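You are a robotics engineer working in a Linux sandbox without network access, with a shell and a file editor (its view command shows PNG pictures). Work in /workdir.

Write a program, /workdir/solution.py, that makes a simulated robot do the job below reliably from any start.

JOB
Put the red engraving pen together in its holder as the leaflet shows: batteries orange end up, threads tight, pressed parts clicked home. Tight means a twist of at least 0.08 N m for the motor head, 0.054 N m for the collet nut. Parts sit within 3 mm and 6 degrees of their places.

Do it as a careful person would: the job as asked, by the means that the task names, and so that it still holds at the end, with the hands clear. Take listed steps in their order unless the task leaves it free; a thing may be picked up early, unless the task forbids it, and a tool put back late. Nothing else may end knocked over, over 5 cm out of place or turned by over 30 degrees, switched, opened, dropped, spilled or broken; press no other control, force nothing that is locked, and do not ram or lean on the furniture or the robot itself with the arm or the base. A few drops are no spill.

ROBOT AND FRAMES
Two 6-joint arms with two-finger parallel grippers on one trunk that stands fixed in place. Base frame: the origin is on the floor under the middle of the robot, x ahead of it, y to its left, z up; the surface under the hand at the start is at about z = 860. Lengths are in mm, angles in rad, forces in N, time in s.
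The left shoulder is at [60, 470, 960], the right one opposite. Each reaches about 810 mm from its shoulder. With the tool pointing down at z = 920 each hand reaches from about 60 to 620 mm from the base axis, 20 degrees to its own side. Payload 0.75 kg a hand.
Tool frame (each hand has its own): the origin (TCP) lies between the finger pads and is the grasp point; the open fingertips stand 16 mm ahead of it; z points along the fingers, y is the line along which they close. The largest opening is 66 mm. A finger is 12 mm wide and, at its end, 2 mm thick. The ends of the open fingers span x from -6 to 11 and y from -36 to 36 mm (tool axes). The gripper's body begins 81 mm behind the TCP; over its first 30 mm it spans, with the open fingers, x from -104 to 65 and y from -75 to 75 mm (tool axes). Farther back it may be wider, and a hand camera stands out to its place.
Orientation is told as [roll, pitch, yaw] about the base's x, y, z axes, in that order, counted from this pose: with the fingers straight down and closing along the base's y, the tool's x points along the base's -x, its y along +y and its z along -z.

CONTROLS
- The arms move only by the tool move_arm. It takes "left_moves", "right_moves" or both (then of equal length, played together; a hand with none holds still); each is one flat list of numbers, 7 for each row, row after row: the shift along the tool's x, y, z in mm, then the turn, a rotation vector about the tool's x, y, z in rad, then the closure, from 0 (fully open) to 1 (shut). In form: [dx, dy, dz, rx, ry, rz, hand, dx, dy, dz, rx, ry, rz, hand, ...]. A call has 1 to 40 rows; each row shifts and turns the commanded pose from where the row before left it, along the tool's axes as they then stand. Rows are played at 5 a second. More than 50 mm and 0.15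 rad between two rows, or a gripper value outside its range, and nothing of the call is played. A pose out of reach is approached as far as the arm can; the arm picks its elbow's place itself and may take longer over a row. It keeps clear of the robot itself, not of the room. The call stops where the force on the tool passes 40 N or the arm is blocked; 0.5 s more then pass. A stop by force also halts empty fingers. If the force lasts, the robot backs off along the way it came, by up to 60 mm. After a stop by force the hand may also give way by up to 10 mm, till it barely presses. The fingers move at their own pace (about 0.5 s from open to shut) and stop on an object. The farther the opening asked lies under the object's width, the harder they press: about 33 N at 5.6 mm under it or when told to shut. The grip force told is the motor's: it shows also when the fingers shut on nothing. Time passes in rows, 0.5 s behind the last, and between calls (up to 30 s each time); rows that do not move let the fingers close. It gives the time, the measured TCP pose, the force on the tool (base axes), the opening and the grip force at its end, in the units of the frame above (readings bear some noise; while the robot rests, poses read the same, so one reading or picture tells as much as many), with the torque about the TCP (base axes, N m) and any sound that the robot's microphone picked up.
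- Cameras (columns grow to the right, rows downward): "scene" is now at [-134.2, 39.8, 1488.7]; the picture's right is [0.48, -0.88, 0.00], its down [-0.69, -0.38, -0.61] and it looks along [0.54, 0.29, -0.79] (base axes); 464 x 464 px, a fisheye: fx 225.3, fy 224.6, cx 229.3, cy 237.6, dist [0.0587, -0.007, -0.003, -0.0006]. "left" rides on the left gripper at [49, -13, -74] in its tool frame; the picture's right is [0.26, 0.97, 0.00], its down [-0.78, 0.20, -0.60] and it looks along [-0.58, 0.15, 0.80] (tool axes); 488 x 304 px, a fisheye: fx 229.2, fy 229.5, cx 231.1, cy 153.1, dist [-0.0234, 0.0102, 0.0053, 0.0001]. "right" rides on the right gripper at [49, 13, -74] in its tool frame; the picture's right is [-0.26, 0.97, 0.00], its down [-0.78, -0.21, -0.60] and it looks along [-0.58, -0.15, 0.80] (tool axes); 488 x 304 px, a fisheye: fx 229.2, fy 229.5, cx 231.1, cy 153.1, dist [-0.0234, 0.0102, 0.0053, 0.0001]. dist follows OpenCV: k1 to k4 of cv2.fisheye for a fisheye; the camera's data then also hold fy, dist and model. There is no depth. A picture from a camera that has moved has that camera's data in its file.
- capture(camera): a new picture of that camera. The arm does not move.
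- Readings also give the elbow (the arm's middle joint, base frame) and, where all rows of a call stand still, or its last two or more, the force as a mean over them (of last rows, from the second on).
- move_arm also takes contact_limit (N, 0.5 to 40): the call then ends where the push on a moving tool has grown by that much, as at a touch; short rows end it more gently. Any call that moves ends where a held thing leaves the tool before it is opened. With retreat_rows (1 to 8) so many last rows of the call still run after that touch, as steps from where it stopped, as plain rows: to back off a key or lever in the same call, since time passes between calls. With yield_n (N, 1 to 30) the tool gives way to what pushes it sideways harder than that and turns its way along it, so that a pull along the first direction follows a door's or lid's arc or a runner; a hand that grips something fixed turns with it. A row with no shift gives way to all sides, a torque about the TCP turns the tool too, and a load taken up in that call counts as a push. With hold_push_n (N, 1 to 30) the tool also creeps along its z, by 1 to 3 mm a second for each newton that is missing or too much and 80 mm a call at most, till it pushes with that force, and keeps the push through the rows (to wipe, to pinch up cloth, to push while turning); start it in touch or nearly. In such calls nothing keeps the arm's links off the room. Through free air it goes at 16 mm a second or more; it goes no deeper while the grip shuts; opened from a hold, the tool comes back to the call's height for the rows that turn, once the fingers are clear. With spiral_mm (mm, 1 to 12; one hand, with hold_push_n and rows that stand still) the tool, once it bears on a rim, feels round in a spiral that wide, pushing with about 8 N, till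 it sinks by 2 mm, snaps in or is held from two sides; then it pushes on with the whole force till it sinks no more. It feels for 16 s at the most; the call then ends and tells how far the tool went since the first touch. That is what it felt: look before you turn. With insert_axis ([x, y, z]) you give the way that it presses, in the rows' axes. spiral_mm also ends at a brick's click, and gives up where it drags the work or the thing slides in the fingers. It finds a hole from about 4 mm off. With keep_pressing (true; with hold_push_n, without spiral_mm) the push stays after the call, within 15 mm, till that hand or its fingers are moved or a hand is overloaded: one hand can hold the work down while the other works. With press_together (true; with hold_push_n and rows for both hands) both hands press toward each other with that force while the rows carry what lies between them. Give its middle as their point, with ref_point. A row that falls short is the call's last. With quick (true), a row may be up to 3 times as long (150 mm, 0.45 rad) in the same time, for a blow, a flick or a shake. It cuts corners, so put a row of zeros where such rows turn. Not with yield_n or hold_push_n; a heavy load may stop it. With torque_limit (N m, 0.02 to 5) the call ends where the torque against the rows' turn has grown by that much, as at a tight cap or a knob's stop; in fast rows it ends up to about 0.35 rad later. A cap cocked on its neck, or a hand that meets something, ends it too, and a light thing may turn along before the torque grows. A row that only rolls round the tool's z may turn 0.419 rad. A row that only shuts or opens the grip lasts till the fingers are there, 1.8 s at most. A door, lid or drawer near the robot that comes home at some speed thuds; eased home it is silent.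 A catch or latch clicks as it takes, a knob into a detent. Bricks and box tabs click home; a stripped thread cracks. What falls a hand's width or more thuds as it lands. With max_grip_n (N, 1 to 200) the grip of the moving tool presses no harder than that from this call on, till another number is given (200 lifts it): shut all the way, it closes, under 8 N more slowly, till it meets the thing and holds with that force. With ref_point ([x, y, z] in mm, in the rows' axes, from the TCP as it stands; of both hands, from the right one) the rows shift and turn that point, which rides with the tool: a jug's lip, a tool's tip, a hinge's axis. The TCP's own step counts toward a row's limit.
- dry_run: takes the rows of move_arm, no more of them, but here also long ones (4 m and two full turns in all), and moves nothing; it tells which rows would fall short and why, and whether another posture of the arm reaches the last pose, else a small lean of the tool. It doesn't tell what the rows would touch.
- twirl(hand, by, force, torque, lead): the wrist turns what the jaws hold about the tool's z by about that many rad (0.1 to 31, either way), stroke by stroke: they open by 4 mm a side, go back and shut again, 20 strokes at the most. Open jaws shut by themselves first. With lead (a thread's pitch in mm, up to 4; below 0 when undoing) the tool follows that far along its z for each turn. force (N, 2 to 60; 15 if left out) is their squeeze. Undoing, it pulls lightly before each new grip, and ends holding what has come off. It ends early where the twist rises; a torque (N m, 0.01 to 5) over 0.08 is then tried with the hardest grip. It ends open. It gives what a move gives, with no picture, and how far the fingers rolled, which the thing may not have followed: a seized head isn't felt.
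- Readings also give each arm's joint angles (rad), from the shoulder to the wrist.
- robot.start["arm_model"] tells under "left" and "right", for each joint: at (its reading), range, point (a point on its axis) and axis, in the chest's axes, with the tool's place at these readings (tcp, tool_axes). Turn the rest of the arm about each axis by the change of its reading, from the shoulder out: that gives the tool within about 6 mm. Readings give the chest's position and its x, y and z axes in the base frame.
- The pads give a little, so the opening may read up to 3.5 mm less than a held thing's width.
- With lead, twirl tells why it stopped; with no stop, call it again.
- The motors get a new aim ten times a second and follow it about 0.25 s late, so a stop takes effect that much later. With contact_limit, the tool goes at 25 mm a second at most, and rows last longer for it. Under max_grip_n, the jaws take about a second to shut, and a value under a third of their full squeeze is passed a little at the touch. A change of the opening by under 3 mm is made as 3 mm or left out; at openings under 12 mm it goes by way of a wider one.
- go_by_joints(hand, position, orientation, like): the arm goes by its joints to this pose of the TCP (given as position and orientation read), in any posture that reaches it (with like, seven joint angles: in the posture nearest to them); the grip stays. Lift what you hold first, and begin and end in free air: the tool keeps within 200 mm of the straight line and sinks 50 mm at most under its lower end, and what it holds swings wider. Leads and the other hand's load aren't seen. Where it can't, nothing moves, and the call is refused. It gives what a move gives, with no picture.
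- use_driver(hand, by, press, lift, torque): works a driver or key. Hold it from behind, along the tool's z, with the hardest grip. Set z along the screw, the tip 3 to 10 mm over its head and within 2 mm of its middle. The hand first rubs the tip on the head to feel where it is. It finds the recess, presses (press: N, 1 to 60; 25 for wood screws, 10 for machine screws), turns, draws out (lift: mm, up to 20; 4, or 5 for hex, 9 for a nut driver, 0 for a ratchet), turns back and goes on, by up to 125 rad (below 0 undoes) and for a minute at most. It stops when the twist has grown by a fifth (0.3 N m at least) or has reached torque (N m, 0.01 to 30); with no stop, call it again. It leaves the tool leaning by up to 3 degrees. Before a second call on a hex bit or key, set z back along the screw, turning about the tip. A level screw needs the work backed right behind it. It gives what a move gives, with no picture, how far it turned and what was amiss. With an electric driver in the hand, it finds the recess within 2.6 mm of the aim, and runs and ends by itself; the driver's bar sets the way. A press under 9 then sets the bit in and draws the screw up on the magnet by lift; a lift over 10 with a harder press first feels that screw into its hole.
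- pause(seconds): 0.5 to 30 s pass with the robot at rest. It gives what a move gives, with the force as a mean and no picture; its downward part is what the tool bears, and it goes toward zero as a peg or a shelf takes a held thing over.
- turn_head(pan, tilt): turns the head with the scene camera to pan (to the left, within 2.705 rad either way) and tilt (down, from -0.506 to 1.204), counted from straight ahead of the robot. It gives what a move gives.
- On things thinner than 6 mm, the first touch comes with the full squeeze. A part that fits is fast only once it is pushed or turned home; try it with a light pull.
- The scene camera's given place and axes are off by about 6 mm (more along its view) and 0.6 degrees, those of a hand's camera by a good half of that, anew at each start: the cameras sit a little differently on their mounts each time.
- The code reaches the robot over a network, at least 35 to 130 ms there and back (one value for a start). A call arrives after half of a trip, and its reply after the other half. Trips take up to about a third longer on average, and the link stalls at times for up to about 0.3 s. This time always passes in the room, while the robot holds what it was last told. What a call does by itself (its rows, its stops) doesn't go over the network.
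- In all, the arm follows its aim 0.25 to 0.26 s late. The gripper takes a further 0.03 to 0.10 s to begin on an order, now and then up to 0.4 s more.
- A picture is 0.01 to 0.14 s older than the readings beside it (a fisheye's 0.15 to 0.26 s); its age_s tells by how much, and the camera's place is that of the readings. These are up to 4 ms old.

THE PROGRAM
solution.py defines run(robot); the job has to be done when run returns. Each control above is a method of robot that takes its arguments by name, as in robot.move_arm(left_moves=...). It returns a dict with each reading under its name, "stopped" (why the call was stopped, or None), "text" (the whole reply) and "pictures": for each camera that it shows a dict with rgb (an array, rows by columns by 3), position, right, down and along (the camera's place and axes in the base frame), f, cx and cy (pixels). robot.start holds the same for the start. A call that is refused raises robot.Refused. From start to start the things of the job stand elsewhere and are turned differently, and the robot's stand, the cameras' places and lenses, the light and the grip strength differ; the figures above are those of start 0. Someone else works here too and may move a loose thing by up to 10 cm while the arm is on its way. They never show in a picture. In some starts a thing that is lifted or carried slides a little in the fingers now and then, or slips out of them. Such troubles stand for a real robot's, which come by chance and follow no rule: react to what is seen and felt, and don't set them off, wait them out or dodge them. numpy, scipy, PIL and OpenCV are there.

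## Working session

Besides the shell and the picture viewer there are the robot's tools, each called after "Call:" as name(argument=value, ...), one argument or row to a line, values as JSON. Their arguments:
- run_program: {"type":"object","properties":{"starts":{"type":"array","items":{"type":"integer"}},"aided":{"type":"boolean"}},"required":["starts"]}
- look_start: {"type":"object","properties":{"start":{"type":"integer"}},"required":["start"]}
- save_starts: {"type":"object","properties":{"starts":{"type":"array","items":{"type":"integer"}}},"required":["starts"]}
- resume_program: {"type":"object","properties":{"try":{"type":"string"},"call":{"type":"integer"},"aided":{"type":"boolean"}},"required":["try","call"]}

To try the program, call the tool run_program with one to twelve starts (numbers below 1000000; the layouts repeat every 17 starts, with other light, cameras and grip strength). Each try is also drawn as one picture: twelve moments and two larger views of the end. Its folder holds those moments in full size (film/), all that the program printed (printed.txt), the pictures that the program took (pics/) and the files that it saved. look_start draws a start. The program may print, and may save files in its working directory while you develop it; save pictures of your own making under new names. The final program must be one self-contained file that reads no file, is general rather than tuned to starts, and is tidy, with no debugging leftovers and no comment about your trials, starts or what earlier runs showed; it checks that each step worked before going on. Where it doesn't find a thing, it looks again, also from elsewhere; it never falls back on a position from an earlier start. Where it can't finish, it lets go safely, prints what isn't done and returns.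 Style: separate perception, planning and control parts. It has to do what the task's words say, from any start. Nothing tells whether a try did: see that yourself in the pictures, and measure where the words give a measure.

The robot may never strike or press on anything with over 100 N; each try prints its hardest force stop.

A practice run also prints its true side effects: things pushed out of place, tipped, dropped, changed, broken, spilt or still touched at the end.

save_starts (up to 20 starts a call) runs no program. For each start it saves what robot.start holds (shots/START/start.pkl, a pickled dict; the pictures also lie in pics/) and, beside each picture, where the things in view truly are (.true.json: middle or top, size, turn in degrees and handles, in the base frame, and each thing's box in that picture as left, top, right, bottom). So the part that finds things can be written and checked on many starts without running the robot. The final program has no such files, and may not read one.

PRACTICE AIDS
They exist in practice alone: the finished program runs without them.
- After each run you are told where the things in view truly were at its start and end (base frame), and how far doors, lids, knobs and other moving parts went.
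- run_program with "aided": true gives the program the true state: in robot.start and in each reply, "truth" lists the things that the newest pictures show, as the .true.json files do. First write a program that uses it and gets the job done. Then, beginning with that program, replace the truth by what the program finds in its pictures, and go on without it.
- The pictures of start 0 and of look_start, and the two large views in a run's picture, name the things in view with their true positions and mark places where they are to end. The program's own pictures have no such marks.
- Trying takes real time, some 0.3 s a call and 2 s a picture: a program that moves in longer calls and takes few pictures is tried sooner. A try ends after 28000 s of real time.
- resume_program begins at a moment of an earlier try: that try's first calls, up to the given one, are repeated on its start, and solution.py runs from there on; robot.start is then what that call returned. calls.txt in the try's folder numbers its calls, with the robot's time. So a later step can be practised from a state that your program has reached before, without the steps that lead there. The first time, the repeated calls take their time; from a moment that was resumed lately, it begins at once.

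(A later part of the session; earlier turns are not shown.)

```bash
cd /workdir && cat dev/e_ctrl.py dev/f_job.py
```

```text
# ======================================================================================================
# Control
# ======================================================================================================

class Rig:
    """The robot: makes the calls, keeps both arms' readings up to date and collects what is heard."""

    def __init__(self, robot):
        self.robot, self.heard = robot, ''
        self.arms = left, right = [Arm(self, side, robot.start) for side in ('left', 'right')]
        left.partner, right.partner = right, left

    def call(self, name, **arguments):
        try:
            reply = getattr(self.robot, name)(**arguments)
        except self.robot.Refused as refusal:
            raise Trouble(f'{name} was refused: {refusal}') from None
        self.heard += reply.get('heard') or ''
        for arm in self.arms if 'left_position' in reply else ():
            arm.note(reply)
        return reply


class Arm:
    """One arm.  `pose` is the true pose of its tool, `aim` the pose that its motors were last told.

    The joints are soft and stick, so the aim has to lead the wanted pose by what weight, friction and
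    push take away.  `bias` is a further lead that is learned from the misses where the arm works.
    """
    STIFFNESS = np.array([290., 290., 295., 110., 110., 110.]) * 1e3
    SAG = np.array([.0117, .007, .014])
    FRICTION = np.array([.003, .0085, .0075, .004, .0035, .004])

    def __init__(self, rig, side, start):
        model = start['arm_model'][side]
        self.rig, self.side, self.partner, self.latest = rig, side, None, None
        self.linkage = Linkage(side, np.add(model['point'][1], np.round(start['chest position'])))
        self.calibration = Calibration(self.linkage)
        self.note(start)
        self.mount = self.given_mount = inverse(self.read) @ camera_pose(start['pictures'][side])
        self.gripper = Gripper(self.mount)
        self.aim, self.bias, self.closure = self.read, np.zeros(6), 0.

    def note(self, reply):
        self.q = self.linkage.from_reading(reply[f'{self.side}_joint angles'])
        R = Rotation.from_euler('xyz', reply[f'{self.side}_orientation']).as_matrix() @ FINGERS_DOWN
        self.read = pose(reply[f'{self.side}_position'], R)
        self.pose = self.calibration.true(self.q, self.read)
        self.width = reply[f'{self.side}_grip_width']

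    def picture(self):
        data = self.rig.call('capture', camera=self.side)['pictures'][self.side]
        self.latest = Picture(data, self.pose, self.mount, self.calibration.doubt(self.q), self,
                              self.gripper.solids(self.partner.pose, self.partner.width))
        return self.latest

    def learn(self, cov):
        """Takes the fitted pose of the latest picture into the calibration."""
        correction = twist_between(self.calibration.true(self.q, self.read), self.latest.base)
        self.calibration.learn(self.q, correction, cov)
        self.pose = self.calibration.true(self.q, self.read)

    def motors(self, T, near=None):
        q = self.calibration.motors(nudged(T, self.bias), self.q if near is None else near)
        if q is None:
            raise Trouble(f'a pose is out of the {self.side} arm\'s reach')
        return q

    def leading(self, q, way=np.zeros(6), push=0.):
        """The aim that holds the motors at q while they are about to move that way.

        With `push`, the fingertips also press straight down with that force.
        """
        loads, J = self.calibration.loads(q), self.linkage.jacobian(q)
        friction = self.FRICTION * np.r_[1, abs(loads[1, 0]), 1, 1, 1, 1] * np.tanh(8 * unit(way))
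        rise = (lever(self.linkage.forward(q)[:3, :3] @ GRIP_POINT) @ J)[2]
        return self.linkage.forward(q - loads @ self.SAG + friction - push * rise / self.STIFFNESS)

    def miss(self, T, point=GRIP_POINT):
        """How far the tool's own point lies from where the pose would have it."""
        return apply(T, point) - apply(self.pose, point)

    def outward(self):
        return unit((self.pose[:3, 3] - self.linkage.shoulder) * [1, 1, 0])

    def swing_to(self, q, splits=2):
        """Goes by the joints to these motor angles, in shorter legs where the robot refuses a long one."""
        told = q - self.calibration.loads(q) @ self.SAG
        aim = self.linkage.forward(told)
        try:
            reply = self.rig.call('go_by_joints', hand=self.side, position=aim[:3, 3].tolist(),
                                  orientation=Rotation.from_matrix(aim[:3, :3] @ FINGERS_DOWN).as_euler('xyz').tolist(),
                                  like=self.linkage.to_reading(told).tolist())
        except Trouble:
            if not splits:
                raise
            self.swing_to((self.q + q) / 2, splits - 1)
            self.swing_to(q, splits - 1)
        else:
            self.aim, self.bias = aim, np.zeros(6)
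            self.check(reply)

    def play(self, aims, still=0, **options):
        """Sends the motors through these aims, one a row unless they lie far apart."""
        rows = []
        for aim in aims:
            twist = twist_between(self.aim, aim)
            parts = int(max(norm(twist[:3]) / 45, norm(twist[3:]) / .14)) + 1
            for _ in range(parts):
                rows += [*twist.reshape(2, 3).dot(self.aim[:3, :3]).ravel() / parts, self.closure]
                self.aim = nudged(self.aim, twist / parts)
        rows += [0, 0, 0, 0, 0, 0, self.closure] * still
        for first in range(0, len(rows), 7 * 40):
            moves = {f'{self.side}_moves': [float(x) for x in rows[first:first + 7 * 40]]}
            self.check(self.rig.call('move_arm', **moves, **options))

    def check(self, reply):
        if reply['stopped'] or 'out of reach' in reply['text']:
            self.aim, self.bias = self.leading(self.q), np.zeros(6)
            raise Trouble(f'the {self.side} arm stopped short: {reply["stopped"] or "out of reach"}')

    def follow(self, poses, still=0):
        """Moves the tool through these poses, one a row."""
        path = [self.motors(self.pose)]
        for T in poses:
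            path.append(self.motors(T, path[-1]))
        ways = np.diff(path, axis=0)
        self.play([self.leading(q, way) for q, way in zip(path, [ways[0], *ways])], still)

    def glide(self, T, pace=6.):
        """Moves the tool straight to a pose."""
        twist = twist_between(self.pose, T)
        rows = int(max(norm(twist[:3]) / pace, norm(twist[3:]) / .06)) + 1
        self.follow([nudged(self.pose, twist * (i + 1) / rows) for i in range(rows)])

    def rise(self, height):
        """Lifts the tool straight up, slowly at first."""
        self.follow([shifted(self.pose, UP * h) for h in height * np.linspace(0, 1, int(height ** .5 * 1.6))[1:] ** 1.5])

    def orbit(self, T, centre, start, end):
        """Swings the tool about an upright axis, between two angles that count from the pose.  Returns the miss."""
        angles = np.linspace(start, end, int(abs(end - start) / (7 * DEG)) + 2)[1:]
        poses = [nudged(T, np.r_[0, 0, 0, 0, 0, angle], centre) for angle in angles]
        self.follow(poses, 1)
        return self.miss(poses[-1])

    def align(self, T, point, within, room):
        """Brings the tool's own point down to the pose's, keeping within `room` of its upright.

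        The joints stick and jump in small moves, so each try takes a run-up, always from the same side.
        """
        aside = np.cross(UP, self.outward()) * room
        for attempt in range(8):
            miss, turn = self.miss(T, point), twist_between(self.pose, T)[3:]
            ease = 1 + attempt / 8
            if norm(miss[:2]) < within * ease and -2.5 < miss[2] < 1.5 and norm(turn) < .8 * DEG * ease:
                return
            if attempt:
                self.bias += lever(-T[:3, :3] @ point) @ np.r_[miss, turn] * max(.35, .8 / attempt ** .5)
            self.follow([shifted(T, aside * a + UP * h) for a, h in
                         ((.5, 9), (1, 15), (.5, 12), (0, 9), (0, 6), (0, 3), (0, 0))], 1)

    def sink(self, T, point=GRIP_POINT, pace=3., force=3.):
        """Lowers the tool's own point to the pose's, till it is there or bears on something.  Returns the height left."""
        start, top = self.aim, -self.miss(T, point)[2]
        lowest, push = np.inf, 0.
        while True:
            miss, outward = self.miss(T, point), self.outward()
            left = -miss[2]
            lowest, push = (left, 0.) if left < lowest - .7 else (lowest, push + 3)
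            if left < .7 or push > force:
                return left
            down = np.clip(left, 1.5, pace)
            if not push:
                start = shifted(start, outward * np.clip(miss @ outward * .5, -.15 * down, .15 * down))
            bearing = twist_between(self.leading(self.q), self.leading(self.q, push=push))
            aim = nudged(shifted(start, UP * (lowest - top - down)), bearing)
            self.play([nudged(self.aim, twist_between(self.aim, aim) / 2), aim])

    def press(self, T, push):
        """Holds the tool toward a pose while it presses down."""
        q = self.motors(T)
        aim = self.leading(q, self.motors(shifted(T, -UP)) - q, push)
        self.play([nudged(self.aim, twist_between(self.aim, aim) / 2), aim], 2)

    def relax(self):
        """Takes all push out of the joints without moving them."""
        self.play([self.leading(self.motors(self.pose))])

    def set_width(self, width, squeeze=FULL_SQUEEZE):
        """Opens or shuts the fingers, and waits until they are there."""
        closure = 1 - width / FULL_WIDTH
        for _ in range(4 * (closure != self.closure)):
            self.closure, before = closure, self.width
            self.play([], 1, max_grip_n=squeeze)
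            if squeeze > 8 or abs(self.width - before) < 1:
                break


# ======================================================================================================
# The job
# ======================================================================================================

class Workplace:
    """What is known of the things on the table, and the moves and pictures that keep it up to date."""
    SEEN = .22

    def __init__(self, robot):
        self.rig = Rig(robot)
        self.arms = self.rig.arms
        self.board = Body('board', BOARD)
        self.holder = Body('holder', HOLDER, pose(HOLDER_AT), self.board)
        self.leaflet, self.backdrop = Body('leaflet', LEAFLET), Body('things behind the board', BACKDROP)
        self.things = {'holder': self.holder, **{name: Part(name) for name in Part.KINDS}}
        self.bodies = [self.board, self.holder]
        for name in Part.KINDS:
            part = self.things[name]
            if part.home:
                part.place, part.carrier = pose(part.home), self.board
                self.bodies.append(part)
        self.eyes = Eyes(self.bodies, [self.leaflet])
        self.finder, self.planner = Finder(self.eyes, self.board), Planner(self.bodies, [self.leaflet, self.backdrop])

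    def move(self, arm, goal):
        for q in self.planner.route(arm, goal):
            arm.swing_to(q)

    def park(self, arm):
        goal = self.planner.parking(arm)
        if np.abs(goal - arm.q).max() > .1:
            self.move(arm, goal)

    def travel(self, arm, goal, later=()):
        """Takes the arm to a posture.  The other arm makes way for that, and for the later postures."""
        if min(self.planner.gap_to_partner(arm, q, FULL_WIDTH) for q in (goal, *later)) < 20:
            self.park(arm.partner)
        try:
            route = self.planner.route(arm, goal)
        except Trouble:
            self.park(arm.partner)
            route = self.planner.route(arm, goal)
        for q in route:
            arm.swing_to(q)

    def find_furniture(self, data):
        """Finds the board and the leaflet with the head's camera, which looks about until both show well."""
        searches = {self.board: lambda picture: find_board(picture, self.board, self.holder) / .3,
                    self.leaflet: lambda picture: find_leaflet(picture, self.leaflet) / .27}
        best = {body: (0., body.place) for body in searches}
        for gaze in (None, (0, .9), (-.5, .8), (.5, .8), (0, .6), (-.25, 1.1)):
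            if gaze:
                self.rig.call('turn_head', pan=gaze[0], tilt=gaze[1])
                data = self.rig.call('capture', camera='scene')['pictures']['scene']
            picture = Picture(data, camera_pose(data), np.eye(4), spread(.01, .001))
            for body, search in searches.items():
                if best[body][0] < 1:
                    best[body] = max(best[body], (search(picture), body.place), key=lambda found: found[0])
                body.place = best[body][1]
            if min(score for score, _ in best.values()) >= 1:
                break
        if best[self.board][0] < .6:
            raise Trouble('the parts board is not to be seen')
        self.backdrop.place = pose(self.board.place[:3, 3])

    def glance(self, arm, target, turn, tilt, distance):
        """Looks at the target from about there.  Returns a list with the picture if its place is known."""
        try:
            self.travel(arm, self.planner.viewpoint(arm, target, turn, tilt, distance))
        except Trouble:
            return []
        picture = arm.picture()
        if arm.mount is arm.given_mount:
            mount, found = locate_camera_on_hand(picture)
            if found < .7:
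                return []
            arm.mount = picture.mount = mount
        prior, known = picture.base, np.trace(picture.doubt[:3, :3]) < 4 ** 2
        score, cov = self.eyes.aim_camera(picture)
        for widen in (.5, 1.5):
            if score < .5 and not known:
                score, cov = self.eyes.aim_camera(picture, widen)
        if score > .33:
            arm.learn(cov)
        elif known:
            self.eyes.move_camera(picture, prior)
        else:
            return []
        self.finder.balance(picture)
        return [picture]

    def calibrate(self, arm):
        """Learns how the arm's readings are off from three views of the board."""
        pictures = []
        for view in ((0, 15, 260), (-35, 35, 220), (35, 25, 220), (0, 35, 300), (-20, 5, 220), (20, 45, 190)):
            pictures += self.glance(arm, self.holder.point(20), *view)
            if len(pictures) == 3:
                return pictures
        raise Trouble(f'the {arm.side} hand\'s camera cannot make out the board')

    def survey(self):
        """Finds everything, and calibrates both arms on the way."""
        self.find_furniture(self.rig.robot.start['pictures']['scene'])
        pictures = []
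        for arm in self.arms:
            self.park(arm.partner)
            pictures += self.calibrate(arm)
            for view in ((0, 5, 240), (-35, 30, 210)):
                pictures += self.glance(arm, apply(self.board.pose, (0, -160, 15)), *view)
            Eyes(self.bodies + [self.leaflet]).refine(pictures, self.leaflet, spread((8, 8, .01), (.01, .01, 2)))
        for name, part in self.things.items():
            if part not in self.bodies:
                self.search(part, pictures)

    def search(self, part, pictures=()):
        """Finds a part that may be anywhere on or about the board, and makes sure of it from close by."""
        spots, pictures = level_grid(self.board.point(0), 180, 280, 2.5), list(pictures)
        targets = [apply(self.board.pose, (x, y, 15)) for x, y in ((0, 0), (0, -170), (0, 170), (120, 0), (-100, 0))]
        for attempt, target in enumerate(targets):
            if part in self.bodies:
                self.bodies.remove(part)
            for arm in self.arms if attempt or not pictures else ():
                pictures += self.glance(arm, target, 0, 5, 260) + self.glance(arm, target, -35 * arm.linkage.mirror, 25, 220)
            if self.finder.find(pictures, part, spots) > .1:
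                self.bodies.append(part)
                if self.inspect(part):
                    return
                spots = spots[norm((spots - part.middle)[:, :2]) > 15]
        if part in self.bodies:
            self.bodies.remove(part)
        raise Lost(f'the {part.name} is not to be found')

    def inspect(self, part):
        """Looks at a loose part from close by.  Returns whether it is there."""
        target, pictures = part.middle, []
        near, far = sorted(self.arms, key=lambda arm: norm(target - arm.linkage.shoulder))
        for arm, turn in ((near, -40), (near, 40), (far, 0), (near, 0)):
            if len(pictures) < 2:
                pictures += self.glance(arm, target, turn, 15, 165)
        if self.finder.find(pictures, part, level_grid(target, 12, 12, 1.5)) < .15:
            return False
        if part.clear:
            part.lead = 0.
            self.finder.orient(pictures, part)
        return True

    def doubt(self, body):
        """The covariance of a body's pose between two looks, and the pose about which it holds."""
        if body is self.holder:
            return spread((.6, .6, .03), (.03, .03, .8)), body.place
        if body.carrier in self.arms:
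            return spread_about(inverse(body.place) @ pose(GRIP_POINT), (.7, .3, .7), (.7, 3, .7)), body.place
        if body.carrier is self.holder:
            square = np.round(heading(body.place[:, 0]) / (np.pi / 2)) * np.pi / 2
            return spread_about(pose(UP * 15), (.15, .15, .1), (.8, .8, 2.5)), pose(UP * STEPS[0].seat, rot_z(square))
        if isinstance(body.carrier, Part):
            return spread((.2, .2, 2), (.5, .5, .1)), body.place
        return spread_about(pose(UP * body.length / 2, body.pose[:3, :3].T), (1, 1, .3), (.7, .7, 3)), body.place

    def look(self, arms, part, base=None, widely=True):
        """Fits the part, and what bears the base, to new pictures from these hands.  Returns how well the part shows."""
        self.rig.call('pause', seconds=.5)
        pictures = [arm.picture() for arm in arms]
        loose = {picture: (picture.doubt, picture.base) for picture in pictures}
        for picture in pictures:
            self.eyes.aim_camera(picture)
        if part.carrier in self.arms and len(arms) > 1:
            self.eyes.follow_slide(pictures, part)
        bearers = [body for body in (self.holder, self.things['barrel']) if base and base.rides_on(body)]
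        loose.update({body: self.doubt(body) for body in bearers + [part]})
        for body in bearers + [part]:
            self.eyes.search(pictures, body, loose[body][0])
        covs = self.eyes.fit(pictures, loose)
        score = self.eyes.score(pictures, [part])
        if widely and score < .35:
            place = part.place
            self.eyes.refine(pictures, part, loose[part][0] * 16)
            if self.eyes.score(pictures, [part]) < score + .08:
                part.place = place
        for picture in pictures if self.eyes.score(pictures) > self.SEEN else ():
            picture.arm.learn(covs[picture])
        return self.eyes.score(pictures, [part])
```

```bash
cd /workdir && cat dev/g_run.py dev/z_dev.py; cat mk; cat dev/dev.py dev/x31.py dev/x33.py
```

```text
class Job:
    """The leaflet's steps: each part is taken, put on its base, made fast and checked."""
    ATTEMPTS = 10
    THREAD = 3 * 2 * np.pi
    OFFSETS = ((0, 0), (0, 0), (0, 0), (2, 0), (-2, 0), (0, 2), (0, -2), (3, 3), (-3, -3))

    def __init__(self, robot):
        self.place = Workplace(robot)
        self.arms, self.planner = self.place.arms, self.place.planner
        self.shunned, self.turned, self.planned = [], 0., None

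    @property
    def clicked(self):
        return 'snap' in self.place.rig.heard

    def do(self, step):
        part, base = self.place.things[step.part], self.place.things[step.base]
        self.shunned, self.turned, self.place.rig.heard, trouble = [], 0., '', None
        for _ in range(self.ATTEMPTS):
            try:
                if trouble:
                    self.recover(part, step, base, isinstance(trouble, BadGrip))
                if part not in self.place.bodies:
                    self.place.search(part)
                if part.carrier not in (base, *self.arms):
                    self.take(part, step, base)
                if part.carrier is not base:
                    self.put_on(part.carrier, part, step, base)
                if step.fastening == 'thread':
                    self.screw(part, step, base)
                if step.fastening == 'snap' and not self.clicked:
                    self.push_again(part, step, base)
                return self.check(part, step, base)
            except Trouble as caught:
                trouble = caught
                if isinstance(trouble, Lost):
                    break
        raise trouble

    def approach(self, arm, part, grip, opening, base=None):
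        """Brings the open fingers down around the part.  `grip` is the tool's pose in the part's frame."""
        def over(height):
            return shifted(part.pose @ grip, UP * height)

        highest = max(body.top for body in self.place.bodies[2:] if body is part or (base and body.rides_on(base)))
        clear = highest - apply(over(0), GRIP_POINT)[2] + 10
        postures = self.planner.fine_postures(arm, [over(0), over(clear + 22)])
        if not postures:
            raise Trouble(f'the {arm.side} hand cannot get at the {part.name}')
        self.place.travel(arm, postures[1], postures[:1])
        arm.set_width(opening)
        arm.glide(over(clear))
        if self.place.look([arm], part, base) < self.place.SEEN * part.plainness:
            if not base:
                self.place.bodies.remove(part)
            raise Trouble(f'the {part.name} is not where it was')
        if part.clear and not base and self.place.finder.orient([arm.latest], part):
            raise Trouble(f'the {part.name} lies the other way round')
        arm.glide(over(4))
        arm.align(over(4), GRIP_POINT, .8, np.clip(opening / 2 - part.radius - 2, 2, 5))
        if arm.sink(over(0)) > 3:
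            raise Trouble(f'the fingers do not get around the {part.name}')

    def take(self, part, step, base):
        try:
            arm, frame, grip = self.planner.grasp(self.arms, part, step, base, self.shunned)
        except Trouble:
            arm, frame, grip = self.planner.grasp(self.arms, part, step, None, self.shunned)
        part.place = part.place @ frame
        self.shunned.append((arm, (part.pose @ grip)[:3, :3]))
        self.approach(arm, part, grip, step.opening)
        arm.set_width(0, step.squeeze)
        part.put(part.pose, arm)
        self.feel(arm, part, step)
        self.place.look([arm], part)
        arm.rise(50)
        self.feel(arm, part, step)

    @staticmethod
    def holds(arm, step):
        return .5 * step.width < arm.width < step.width + 4

    def feel(self, arm, part, step):
        """Makes sure that the fingers hold the part, and notes how far they squash it."""
        if not self.holds(arm, step):
            raise Trouble(f'the {part.name} is not in the fingers')
        if part.name == 'sleeve':
            part.squash(arm.pose[:3, 1], arm.width + .6)

    def watch(self, arm, part, step, base):
        """Sees with both cameras where the held part and its base are."""
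        self.feel(arm, part, step)
        if self.place.look(self.arms, part, base) < self.place.SEEN * part.plainness * .7:
            raise BadGrip(f'the {part.name} does not show in the fingers')
        slip = twist_between(self.planned, part.place)
        if abs(slip[:3] @ part.place[:3, 2]) > 5 or norm(slip[3:]) > 10 * DEG:
            raise Trouble(f'the {part.name} has shifted in the fingers')

    def put_on(self, arm, part, step, base):
        """Brings the held part to its base, feels it in and pushes it home."""
        turn, (low, high) = self.planner.seating(arm, part, step, base)
        self.planned = part.place

        def at(height):
            return base.pose @ pose(UP * height, rot_z(turn)) @ inverse(part.place)

        self.place.travel(arm, high, [low])
        target = base.point(step.mouths[0] - 15)
        self.place.move(arm.partner, self.planner.viewpoint(arm.partner, target, 0, 50, 165, [low, high]))
        self.watch(arm, part, step, base)
        for mouth, depth in zip(step.mouths, [*np.add(step.mouths[1:], 10), step.rest - 1]):
            if not any(self.enter(arm, part, step, base, at, mouth, depth, offset) for offset in self.OFFSETS):
                raise BadGrip(f'the {part.name} does not go on')
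        if step.fastening == 'snap':
            self.snap(arm, at(step.seat))
        self.release(arm, part, step, base)

    def enter(self, arm, part, step, base, at, mouth, depth, offset):
        """Tries once to get the part through a narrow place and on down to the depth.  Returns whether it got there."""
        arm.glide(at(mouth + 8))
        self.watch(arm, part, step, base)
        goal = shifted(at(mouth + 3), np.r_[offset, 0] * step.play)
        arm.align(goal, part.place[:3, 3], step.play, 5 if mouth == step.top else 2.5)
        if arm.sink(shifted(goal, -8 * UP), part.place[:3, 3]) > 1:
            self.watch(arm, part, step, base)
        if (inverse(base.pose) @ part.pose)[2, 3] < mouth - 1:
            return arm.sink(at(depth), part.place[:3, 3], 5, 9 if depth < step.rest else 3) < 3
        if part.clear:
            part.place, part.lead = part.reversed(part.place), 1.
            raise BadGrip(f'the {part.name} is held with its shut end down')
        return False

    def snap(self, arm, home):
        """Presses harder and harder, until the held part clicks."""
        for push in (6, 12, 17, 22, 28):
            if not self.clicked:
                arm.press(home, push)

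    def push_again(self, part, step, base):
        """Takes a new grip on a part that sits on its base, and presses it."""
        arm, R, _ = self.planner.strokes(self.arms, part, step)
        self.place.park(arm.partner)
        self.approach(arm, part, inverse(part.pose) @ hand_at(part.point(step.grip), R), step.opening, base)
        arm.set_width(0)
        self.snap(arm, shifted(arm.pose, (step.seat - step.rest) * UP))
        self.release(arm, part, step, base)

    def release(self, arm, part, step, base):
        """Lets go of the part, which is then the base's, and draws the hand out."""
        arm.relax()
        arm.set_width(step.opening)
        part.put(part.pose, base)
        part.shapes = part.whole
        self.withdraw(arm)

    def withdraw(self, arm):
        """Lifts the hand above the things that stand under it, and opens it if it is empty."""
        tip = apply(arm.pose, GRIP_POINT)
        load = [body for body in self.place.bodies if body.carrier is arm]
        lowest = min([tip[2]] + [apply(body.pose, body.skin)[:, 2].min() for body in load])
        tops = [body.top for body in self.place.bodies[2:] if body not in load and norm((body.middle - tip)[:2]) < 45]
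        height = max(tops + [TABLE_Z + 40]) + 22 - lowest
        if height > 3:
            arm.rise(height)
        if not load:
            arm.set_width(FULL_WIDTH)

    def screw(self, part, step, base):
        """Turns the part home stroke by stroke, until the fingers slip on it."""
        arm, R, sweep = self.planner.strokes(self.arms, part, step)
        self.place.park(arm.partner)
        part.place = pose(UP * part.place[2, 3])
        self.approach(arm, part, inverse(part.pose) @ hand_around(part.point(step.grip), R), step.opening, base)
        squeeze, last_squeeze = (19, 28) if part.name == 'motor head' else (17, None)
        fall, heights = (step.rest - step.seat) * sweep / self.THREAD, []
        for _ in range(int(2 * self.THREAD / sweep)):
            self.stroke(arm, part, step, R, sweep, squeeze)
            self.turned += .9 * sweep
            self.place.look([arm], part, base)
            part.place = pose(UP * part.place[2, 3])
            heights.append(part.place[2, 3])
            stalled = len(heights) > 3 and heights[-4] - heights[-1] < 1.2 * fall
            if stalled and self.turned > self.THREAD + sweep / 2 and heights[-1] < step.seat + 1:
                break
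        else:
            raise Trouble(f'the {part.name} does not screw down')
        if last_squeeze:
            self.stroke(arm, part, step, R, 25 * DEG, last_squeeze)
        self.withdraw(arm)

    @staticmethod
    def stroke(arm, part, step, R, sweep, squeeze):
        """Grips, turns clockwise with a little push, lets go and swings back."""
        centre = part.point(step.grip)
        T = hand_around(centre, R)
        arm.set_width(0, squeeze)
        miss = arm.orbit(shifted(T, -.8 * UP), centre, 0, -sweep)
        arm.set_width(step.opening)
        arm.bias[:3] += (miss * [1, 1, 0] + arm.orbit(T, centre, -sweep, 0)) / 4

    def check(self, part, step, base):
        """Makes sure that the part sits where the leaflet has it."""
        if step.fastening == 'drop':
            part.place = pose(UP * step.rest)
            if self.place.look(self.arms, part, base, widely=False) < .42:
                return self.place.bodies.remove(part)
            part.put(part.pose, None)
            raise Trouble(f'the {part.name} sticks in the {base.name}')
        place = part.place = pose(UP * step.seat, rot_z(heading(part.place[:, 0])))
        shows, height = self.place.look(self.arms, part, base) > self.place.SEEN * part.plainness, part.place[2, 3]
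        if not self.clicked and (not shows or height > step.rest + 2.5):
            part.put(part.pose, None)
            raise Trouble(f'the {part.name} does not sit in its place')
        if step.fastening == 'snap' and not self.clicked and height > step.seat + .6:
            raise Trouble(f'the {part.name} does not click home')
        part.place = part.place if part.square else place

    def recover(self, part, step, base, let_go):
        """Gets the hands clear after trouble.  With `let_go`, a part that is still held is put down."""
        for arm in self.arms:
            if part.carrier is arm and not self.holds(arm, step):
                part.put(part.pose, None)
                part.shapes = part.whole
                self.place.bodies.remove(part)
            elif part.carrier is arm and norm(part.point(0) - base.point(step.rest)) < 4:
                self.release(arm, part, step, base)
            if arm.closure == 1 and part.carrier is not arm:
                arm.relax()
                arm.set_width(step.opening)
            self.withdraw(arm)
        if let_go and part.carrier in self.arms:
            self.put_down(part.carrier, part, step)

    def put_down(self, arm, part, step):
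        T = self.planner.resting_place(arm, part, self.place.board) @ inverse(part.place)
        low, high = self.planner.shaft(arm, T, 50)[1]
        self.place.travel(arm, high, [low])
        self.place.look([arm], part)
        arm.glide(shifted(T, 15 * UP))
        arm.sink(shifted(T, -4 * UP), force=0)
        self.release(arm, part, step, self.place.board)

    def stand_back(self, steps_left):
        """Puts down what is still held, and takes both hands away from the work."""
        for step in steps_left[:1]:
            with contextlib.suppress(Trouble):
                self.recover(self.place.things[step.part], step, self.place.things[step.base], True)
        for arm in self.arms:
            with contextlib.suppress(Trouble):
                self.place.park(arm)


def run(robot):
    job, left = Job(robot), list(STEPS)
    try:
        job.place.survey()
        while left:
            job.do(left[0])
            left.pop(0)
    except Trouble as trouble:
        print(f'Not done, since {trouble}:', ', '.join(step.part for step in left))
    job.stand_back(left)

# ---- development harness (not part of the final program) ----
import pickle, time, traceback, io, os, sys, functools
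np.set_printoptions(precision=1,suppress=True,linewidth=250)
D6=np.array([1,1,1,57.3,57.3,57.3])
class Rec:
    def __init__(s,r): s.r=r; s.start=r.start; s.Refused=r.Refused; s.n=0; s.log=[]; s.clock=r.start.get('clock',0); s.truth=r.start.get('truth')
    def __getattr__(s,name):
        f=getattr(s.r,name)
        def g(**kw):
            s.n+=1
            try: d=f(**kw)
            except s.Refused as e: print('  REFUSED',s.n,name,str(e)[:150]); s.n-=1; raise
            s.clock=d.get('clock',s.clock); s.truth=d.get('truth',s.truth); s.log.append((s.n,name,kw,{k:v for k,v in d.items() if k!='pictures'}))
            snd=[l for l in d.get('text','').split('\n') if l and not l.startswith(('left','right','clock','chest','head pan','picture','truth','stops so far'))]
            if snd and name!='capture': print('  ![%d %s]'%(s.n,name),' | '.join(snd)[:300])
            return d
        return g
REC=None
class Pk(pickle.Pickler):
    def persistent_id(s,o):
        if o is REC and o is not None: return 'robot'
        if isinstance(o,type) and globals().get(o.__name__) is o and o.__module__==Rec.__module__: return o.__name__
        if isinstance(o,dict) and o and all(isinstance(k,float) for k in o): return 'empty'
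        if isinstance(o,np.ndarray) and o.dtype==np.float32 and o.ndim==3: return 'none'
class Up(pickle.Unpickler):
    def persistent_load(s,k): return REC if k=='robot' else {} if k=='empty' else None if k=='none' else globals()[k]
def dump(o,f): 
    with open(f,'wb') as h: Pk(h).dump(o)
def load(f): return Up(open(f,'rb')).load()
def revive(p): p.image=cv2.GaussianBlur(p.rgb.astype('f4'),(0,0),.7); return p
def overlay(eyes,p,sc=2,wanted=None):
    im=cv2.resize(np.ascontiguousarray(p.rgb[:,:,::-1]),None,fx=sc,fy=sc,interpolation=cv2.INTER_CUBIC); o=eyes.outline(p,wanted); off,c=p.find_edges(o.pixels,o.normals,2)
    for u,r,k in zip(o.pixels,off,c): cv2.circle(im,tuple(np.round(((u+.5)*sc-.5)*8).astype(int).tolist()),6,(0,255,0) if abs(r)<.6 and k>2 else (255,0,255),-1,cv2.LINE_AA,3)
    return np.ascontiguousarray(im[::-1,::-1]) if p.arm else im
LIMIT=[1]
def hook(cls,name,after=None,before=None):
    f=cls.__dict__[name]; static=isinstance(f,staticmethod); f=f.__func__ if static else f
    @functools.wraps(f)
    def g(*a,**k):
        state=before(*a,**k) if before else None; n0=REC.n if REC else 0; t0=time.process_time()
        try: r=f(*a,**k)
        except Trouble as e:
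            if not getattr(e,'told',0): print('  TROUBLE',REC and REC.n,name,e); e.told=1
            raise
        if after and REC:
            t=after(r,state,*a,**k)
            if t: print('%d-%d %s %s'%(n0,REC.n,name,t)+(' cpu%.0f'%(time.process_time()-t0) if time.process_time()-t0>3 else ''))
        return r
    setattr(cls,name,staticmethod(g) if static else g)
def tipdesc(T): return 't%.0f h%.0f%s'%(np.arccos(-T[2,2])/DEG,heading(T[:3,2])/DEG,'f' if T[2,0]>0 else '')
def _look(r,st,W,arms,part,base=None,*x,**k):
    pics=[a.latest for a in arms]; dump((W.bodies,None,pics),'v%04d_%s.pkl'%(REC.n,part.name[:4]))
    s='%s %.2f'%(part.name[:6],r)
    for a,p,T in zip(arms,pics,st[0]): s+=' %s:%.2f/%.2f%s'%(a.side[0],W.eyes.score([p]),W.eyes.score([p],[part]),twist_between(T,p.base)[:3])
    tw=twist_between(st[1],part.place); s+=' mv%.1f/%.1f'%(norm(tw[:3]),norm(tw[3:])/DEG)
    if base: rel=inverse(base.pose)@part.pose; s+=' rel%s lean%.1f'%(rel[:3,3],np.arccos(min(1,rel[2,2]))/DEG)
    return s
def _glance(r,st,W,arm,target,*v):
    if arm.latest is st: return 'NO VIEW %s'%(v,)
    p=arm.latest; dump((W.bodies,None,[p]),'v%04d_glance.pkl'%REC.n)
    return '%s %s %.2f d%.0f %s'%(arm.side[0],'BAD' if not r else 'ok' if W.eyes.score([p])>.33 else 'unlocked',W.eyes.score([p]),norm(p.eye-target),tipdesc(p.base))
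def _do(J,step):
    dump((J,REC.n),'ck_%d.pkl'%STEPS.index(step)); print('== STEP',STEPS.index(step),step.part,'call',REC.n,'t=%.0f real %.0f'%(REC.clock,time.time()-T0))
def hooks():
    hook(Workplace,'look',_look,lambda W,arms,part,*x,**k:([a.pose for a in arms],part.place))
    hook(Workplace,'glance',_glance,lambda W,arm,*a:arm.latest)
    hook(Workplace,'find_furniture',lambda r,s,W,*a:'%s %s'%(W.board.place[:2,3],W.leaflet.place[:2,3]))
    for n in ('search','travel','move'): hook(Workplace,n)
    hook(Finder,'find',lambda r,s,F,pics,p,spots:'%s %.2f edge %.2f rel%s t%.0f h%.0f'%(p.name,r,F.eyes.score(pics,[p]),apply(inverse(F.board.pose),p.middle),np.arccos(np.clip(p.pose[2,2],-1,1))/DEG,heading(p.pose[:3,2])/DEG))
    hook(Planner,'grasp',lambda r,s,P,arms,part,*a:'%s %s part-tilt %.0f'%(r[0].side,tipdesc(part.pose@r[1]@r[2]),np.arccos(-r[2][2,2])/DEG))
    hook(Finder,'orient',lambda r,s,F,pics,p:'%s lead %.2f->%.2f h%.0f'%('SWAP' if r else 'keep',s,p.lead,heading(p.pose[:3,2])/DEG),lambda F,pics,p:p.lead)
    hook(Planner,'seating',lambda r,s,P,arm,*a:tipdesc(arm.calibration.true(r[1][0])))
    hook(Planner,'strokes',lambda r,s,*a:'%s %s %.0f'%(r[0].side,tipdesc(r[1]),r[2]/DEG))
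    hook(Arm,'align',lambda r,s,a,T,p,*x:'%s'%a.miss(T,p))
    hook(Arm,'sink',lambda r,s,a,T,p=GRIP_POINT,*x,**k:'%s'%a.miss(T,p))
    hook(Arm,'press',lambda r,s,a,T,f:'%d %s'%(f,a.miss(T)))
    hook(Arm,'set_width',lambda r,s,a,w,*f:w==0 and not STROKE[0] and 'width %.1f'%a.width)
    STROKE=[0]
    def _stroke(r,s,arm,part,step,R,*a): STROKE[0]=0; m=arm.miss(hand_around(part.point(step.grip),R)); return norm(m)>2.2 and 'miss%s bias%s'%(m,arm.bias[:3])
    hook(Job,'stroke',_stroke,lambda *a:STROKE.__setitem__(0,1))
    for n in ('approach','take','put_on','screw','check','put_down','snap','watch','feel'): hook(Job,n)
    def _rec(*a):
        LIMIT[0]-=1
        if LIMIT[0]<0: raise RuntimeError('too many troubles')
    hook(Job,'recover',None,_rec)
    hook(Job,'do',lambda r,s,J,st:tr(st.part.split()[-1],'holder'),_do)
_run=run
def main(robot): _run(robot)
def run(robot):
    global REC,T0
    REC=Rec(robot); T0=time.time(); hooks()
    try: main(REC)
    except Exception: print(traceback.format_exc(chain=False)[-900:])
    finally:
        pickle.dump(REC.log,open('log.pkl','wb')); print('END calls',REC.n,'t=%.0f real %.0f'%(REC.clock,time.time()-T0)); print(' '*3000)
def resume(robot,folder,k):
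    J,REC.n=load('/workdir/runs/%s/ck_%s.pkl'%(folder,k))
    for a in J.arms: a.note(robot.start)
    return J
def go_on(robot,folder,k,end=9):
    J=resume(robot,folder,k)
    for st in STEPS[k:end]: J.do(st)
    if end<9: _do(J,STEPS[end])
    else: [J.place.park(a) for a in J.arms]
def tr(*names):
    if REC.truth: print('   TRUE',*['%s %s y%d t%d z%s;'%(t['name'][:9],t['centre'][:2],t['yaw'],t['tilt'],t['foot_top_z']) for t in REC.truth or [] if any(n in t['name'] for n in names)])
#!/bin/sh
# mk [experiment] : build solution.py ("mk dev" = final program + logging)
cd /workdir/dev
if [ -n "$1" ]; then cat a_geom.py b_model.py c_see.py d_plan.py e_ctrl.py f_job.py g_run.py z_dev.py $1.py > ../solution.py
else cat a_geom.py b_model.py c_see.py d_plan.py e_ctrl.py f_job.py g_run.py > ../solution.py; fi
python -m py_compile ../solution.py
LIMIT[0]=4
def main(robot):
    J=Job(robot); W=J.place; insp=Workplace.inspect; find=Finder.find; last={}
    def find2(F,pics,part,spots): last[part.name]=pics; return find(F,pics,part,spots)
    Finder.find=find2
    W.survey(); dump((J,last),'close.pkl'); dump((J,REC.n),'ck_0.pkl')
def main(robot):
    J=Job(robot); W=J.place; find=Finder.find; seen=[]
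    def find2(F,pics,part,spots): seen.append((part.name,list(pics))); return find(F,pics,part,spots)
    Finder.find=find2
    try: W.survey()
    except Trouble as e: print('LOST',e)
    dump((J,REC.n),'ck_0.pkl'); cap=W.things['cap']; more=[]
    for turn,tilt in ((-70,5),(-10,5),(70,5)): more+=W.glance(W.arms[1],cap.middle,turn,tilt,135)
    dump((J,seen,more,[t for t in REC.truth if 'cap' in t['name']]),'close.pkl'); tr('cap')
```

```bash
cd /workdir; cat ps pr; cat tools/sub.py; ls runs | tail -20
```

```text
#!/bin/sh
# ps RUN_start [width]: short summary of a log
./pr $1 ${2:-150} | grep -E 'STEP|TROUBLE|REFUSED|!\[|orient|END|Error|Not done|BAD|NO VIEW|grasp|find ' | sed 's/; nothing moved//'
#!/bin/sh
# pr RUN[_startN] [width]
case $1 in *_*) d=$(printf %03d ${1%%_*})_start${1##*_};; *) d="$(printf %03d $1)_*";; esac
cat /workdir/runs/$d/printed.txt | tr -s ' ' | sed 's/\[ /[/g' | cut -c1-${2:-200}
def sub(f,a,b):
    f='/workdir/dev/'+{'a':'a_geom','b':'b_model','c':'c_see','d':'d_plan','e':'e_ctrl','f':'f_job','g':'g_run','z':'z_dev'}[f]+'.py'
    s=open(f).read(); assert s.count(a)==1,(f,a,s.count(a)); open(f,'w').write(s.replace(a,b))
050_start51
050_start59
051_start59
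051_start60
052_start52
052_start53
052_start59
052_start60
053_start61
053_start62
053_start63
053_start64
053_start65
053_start66
053_start67
053_start71
053_start72
053_start73
053_start74
053_start75
```

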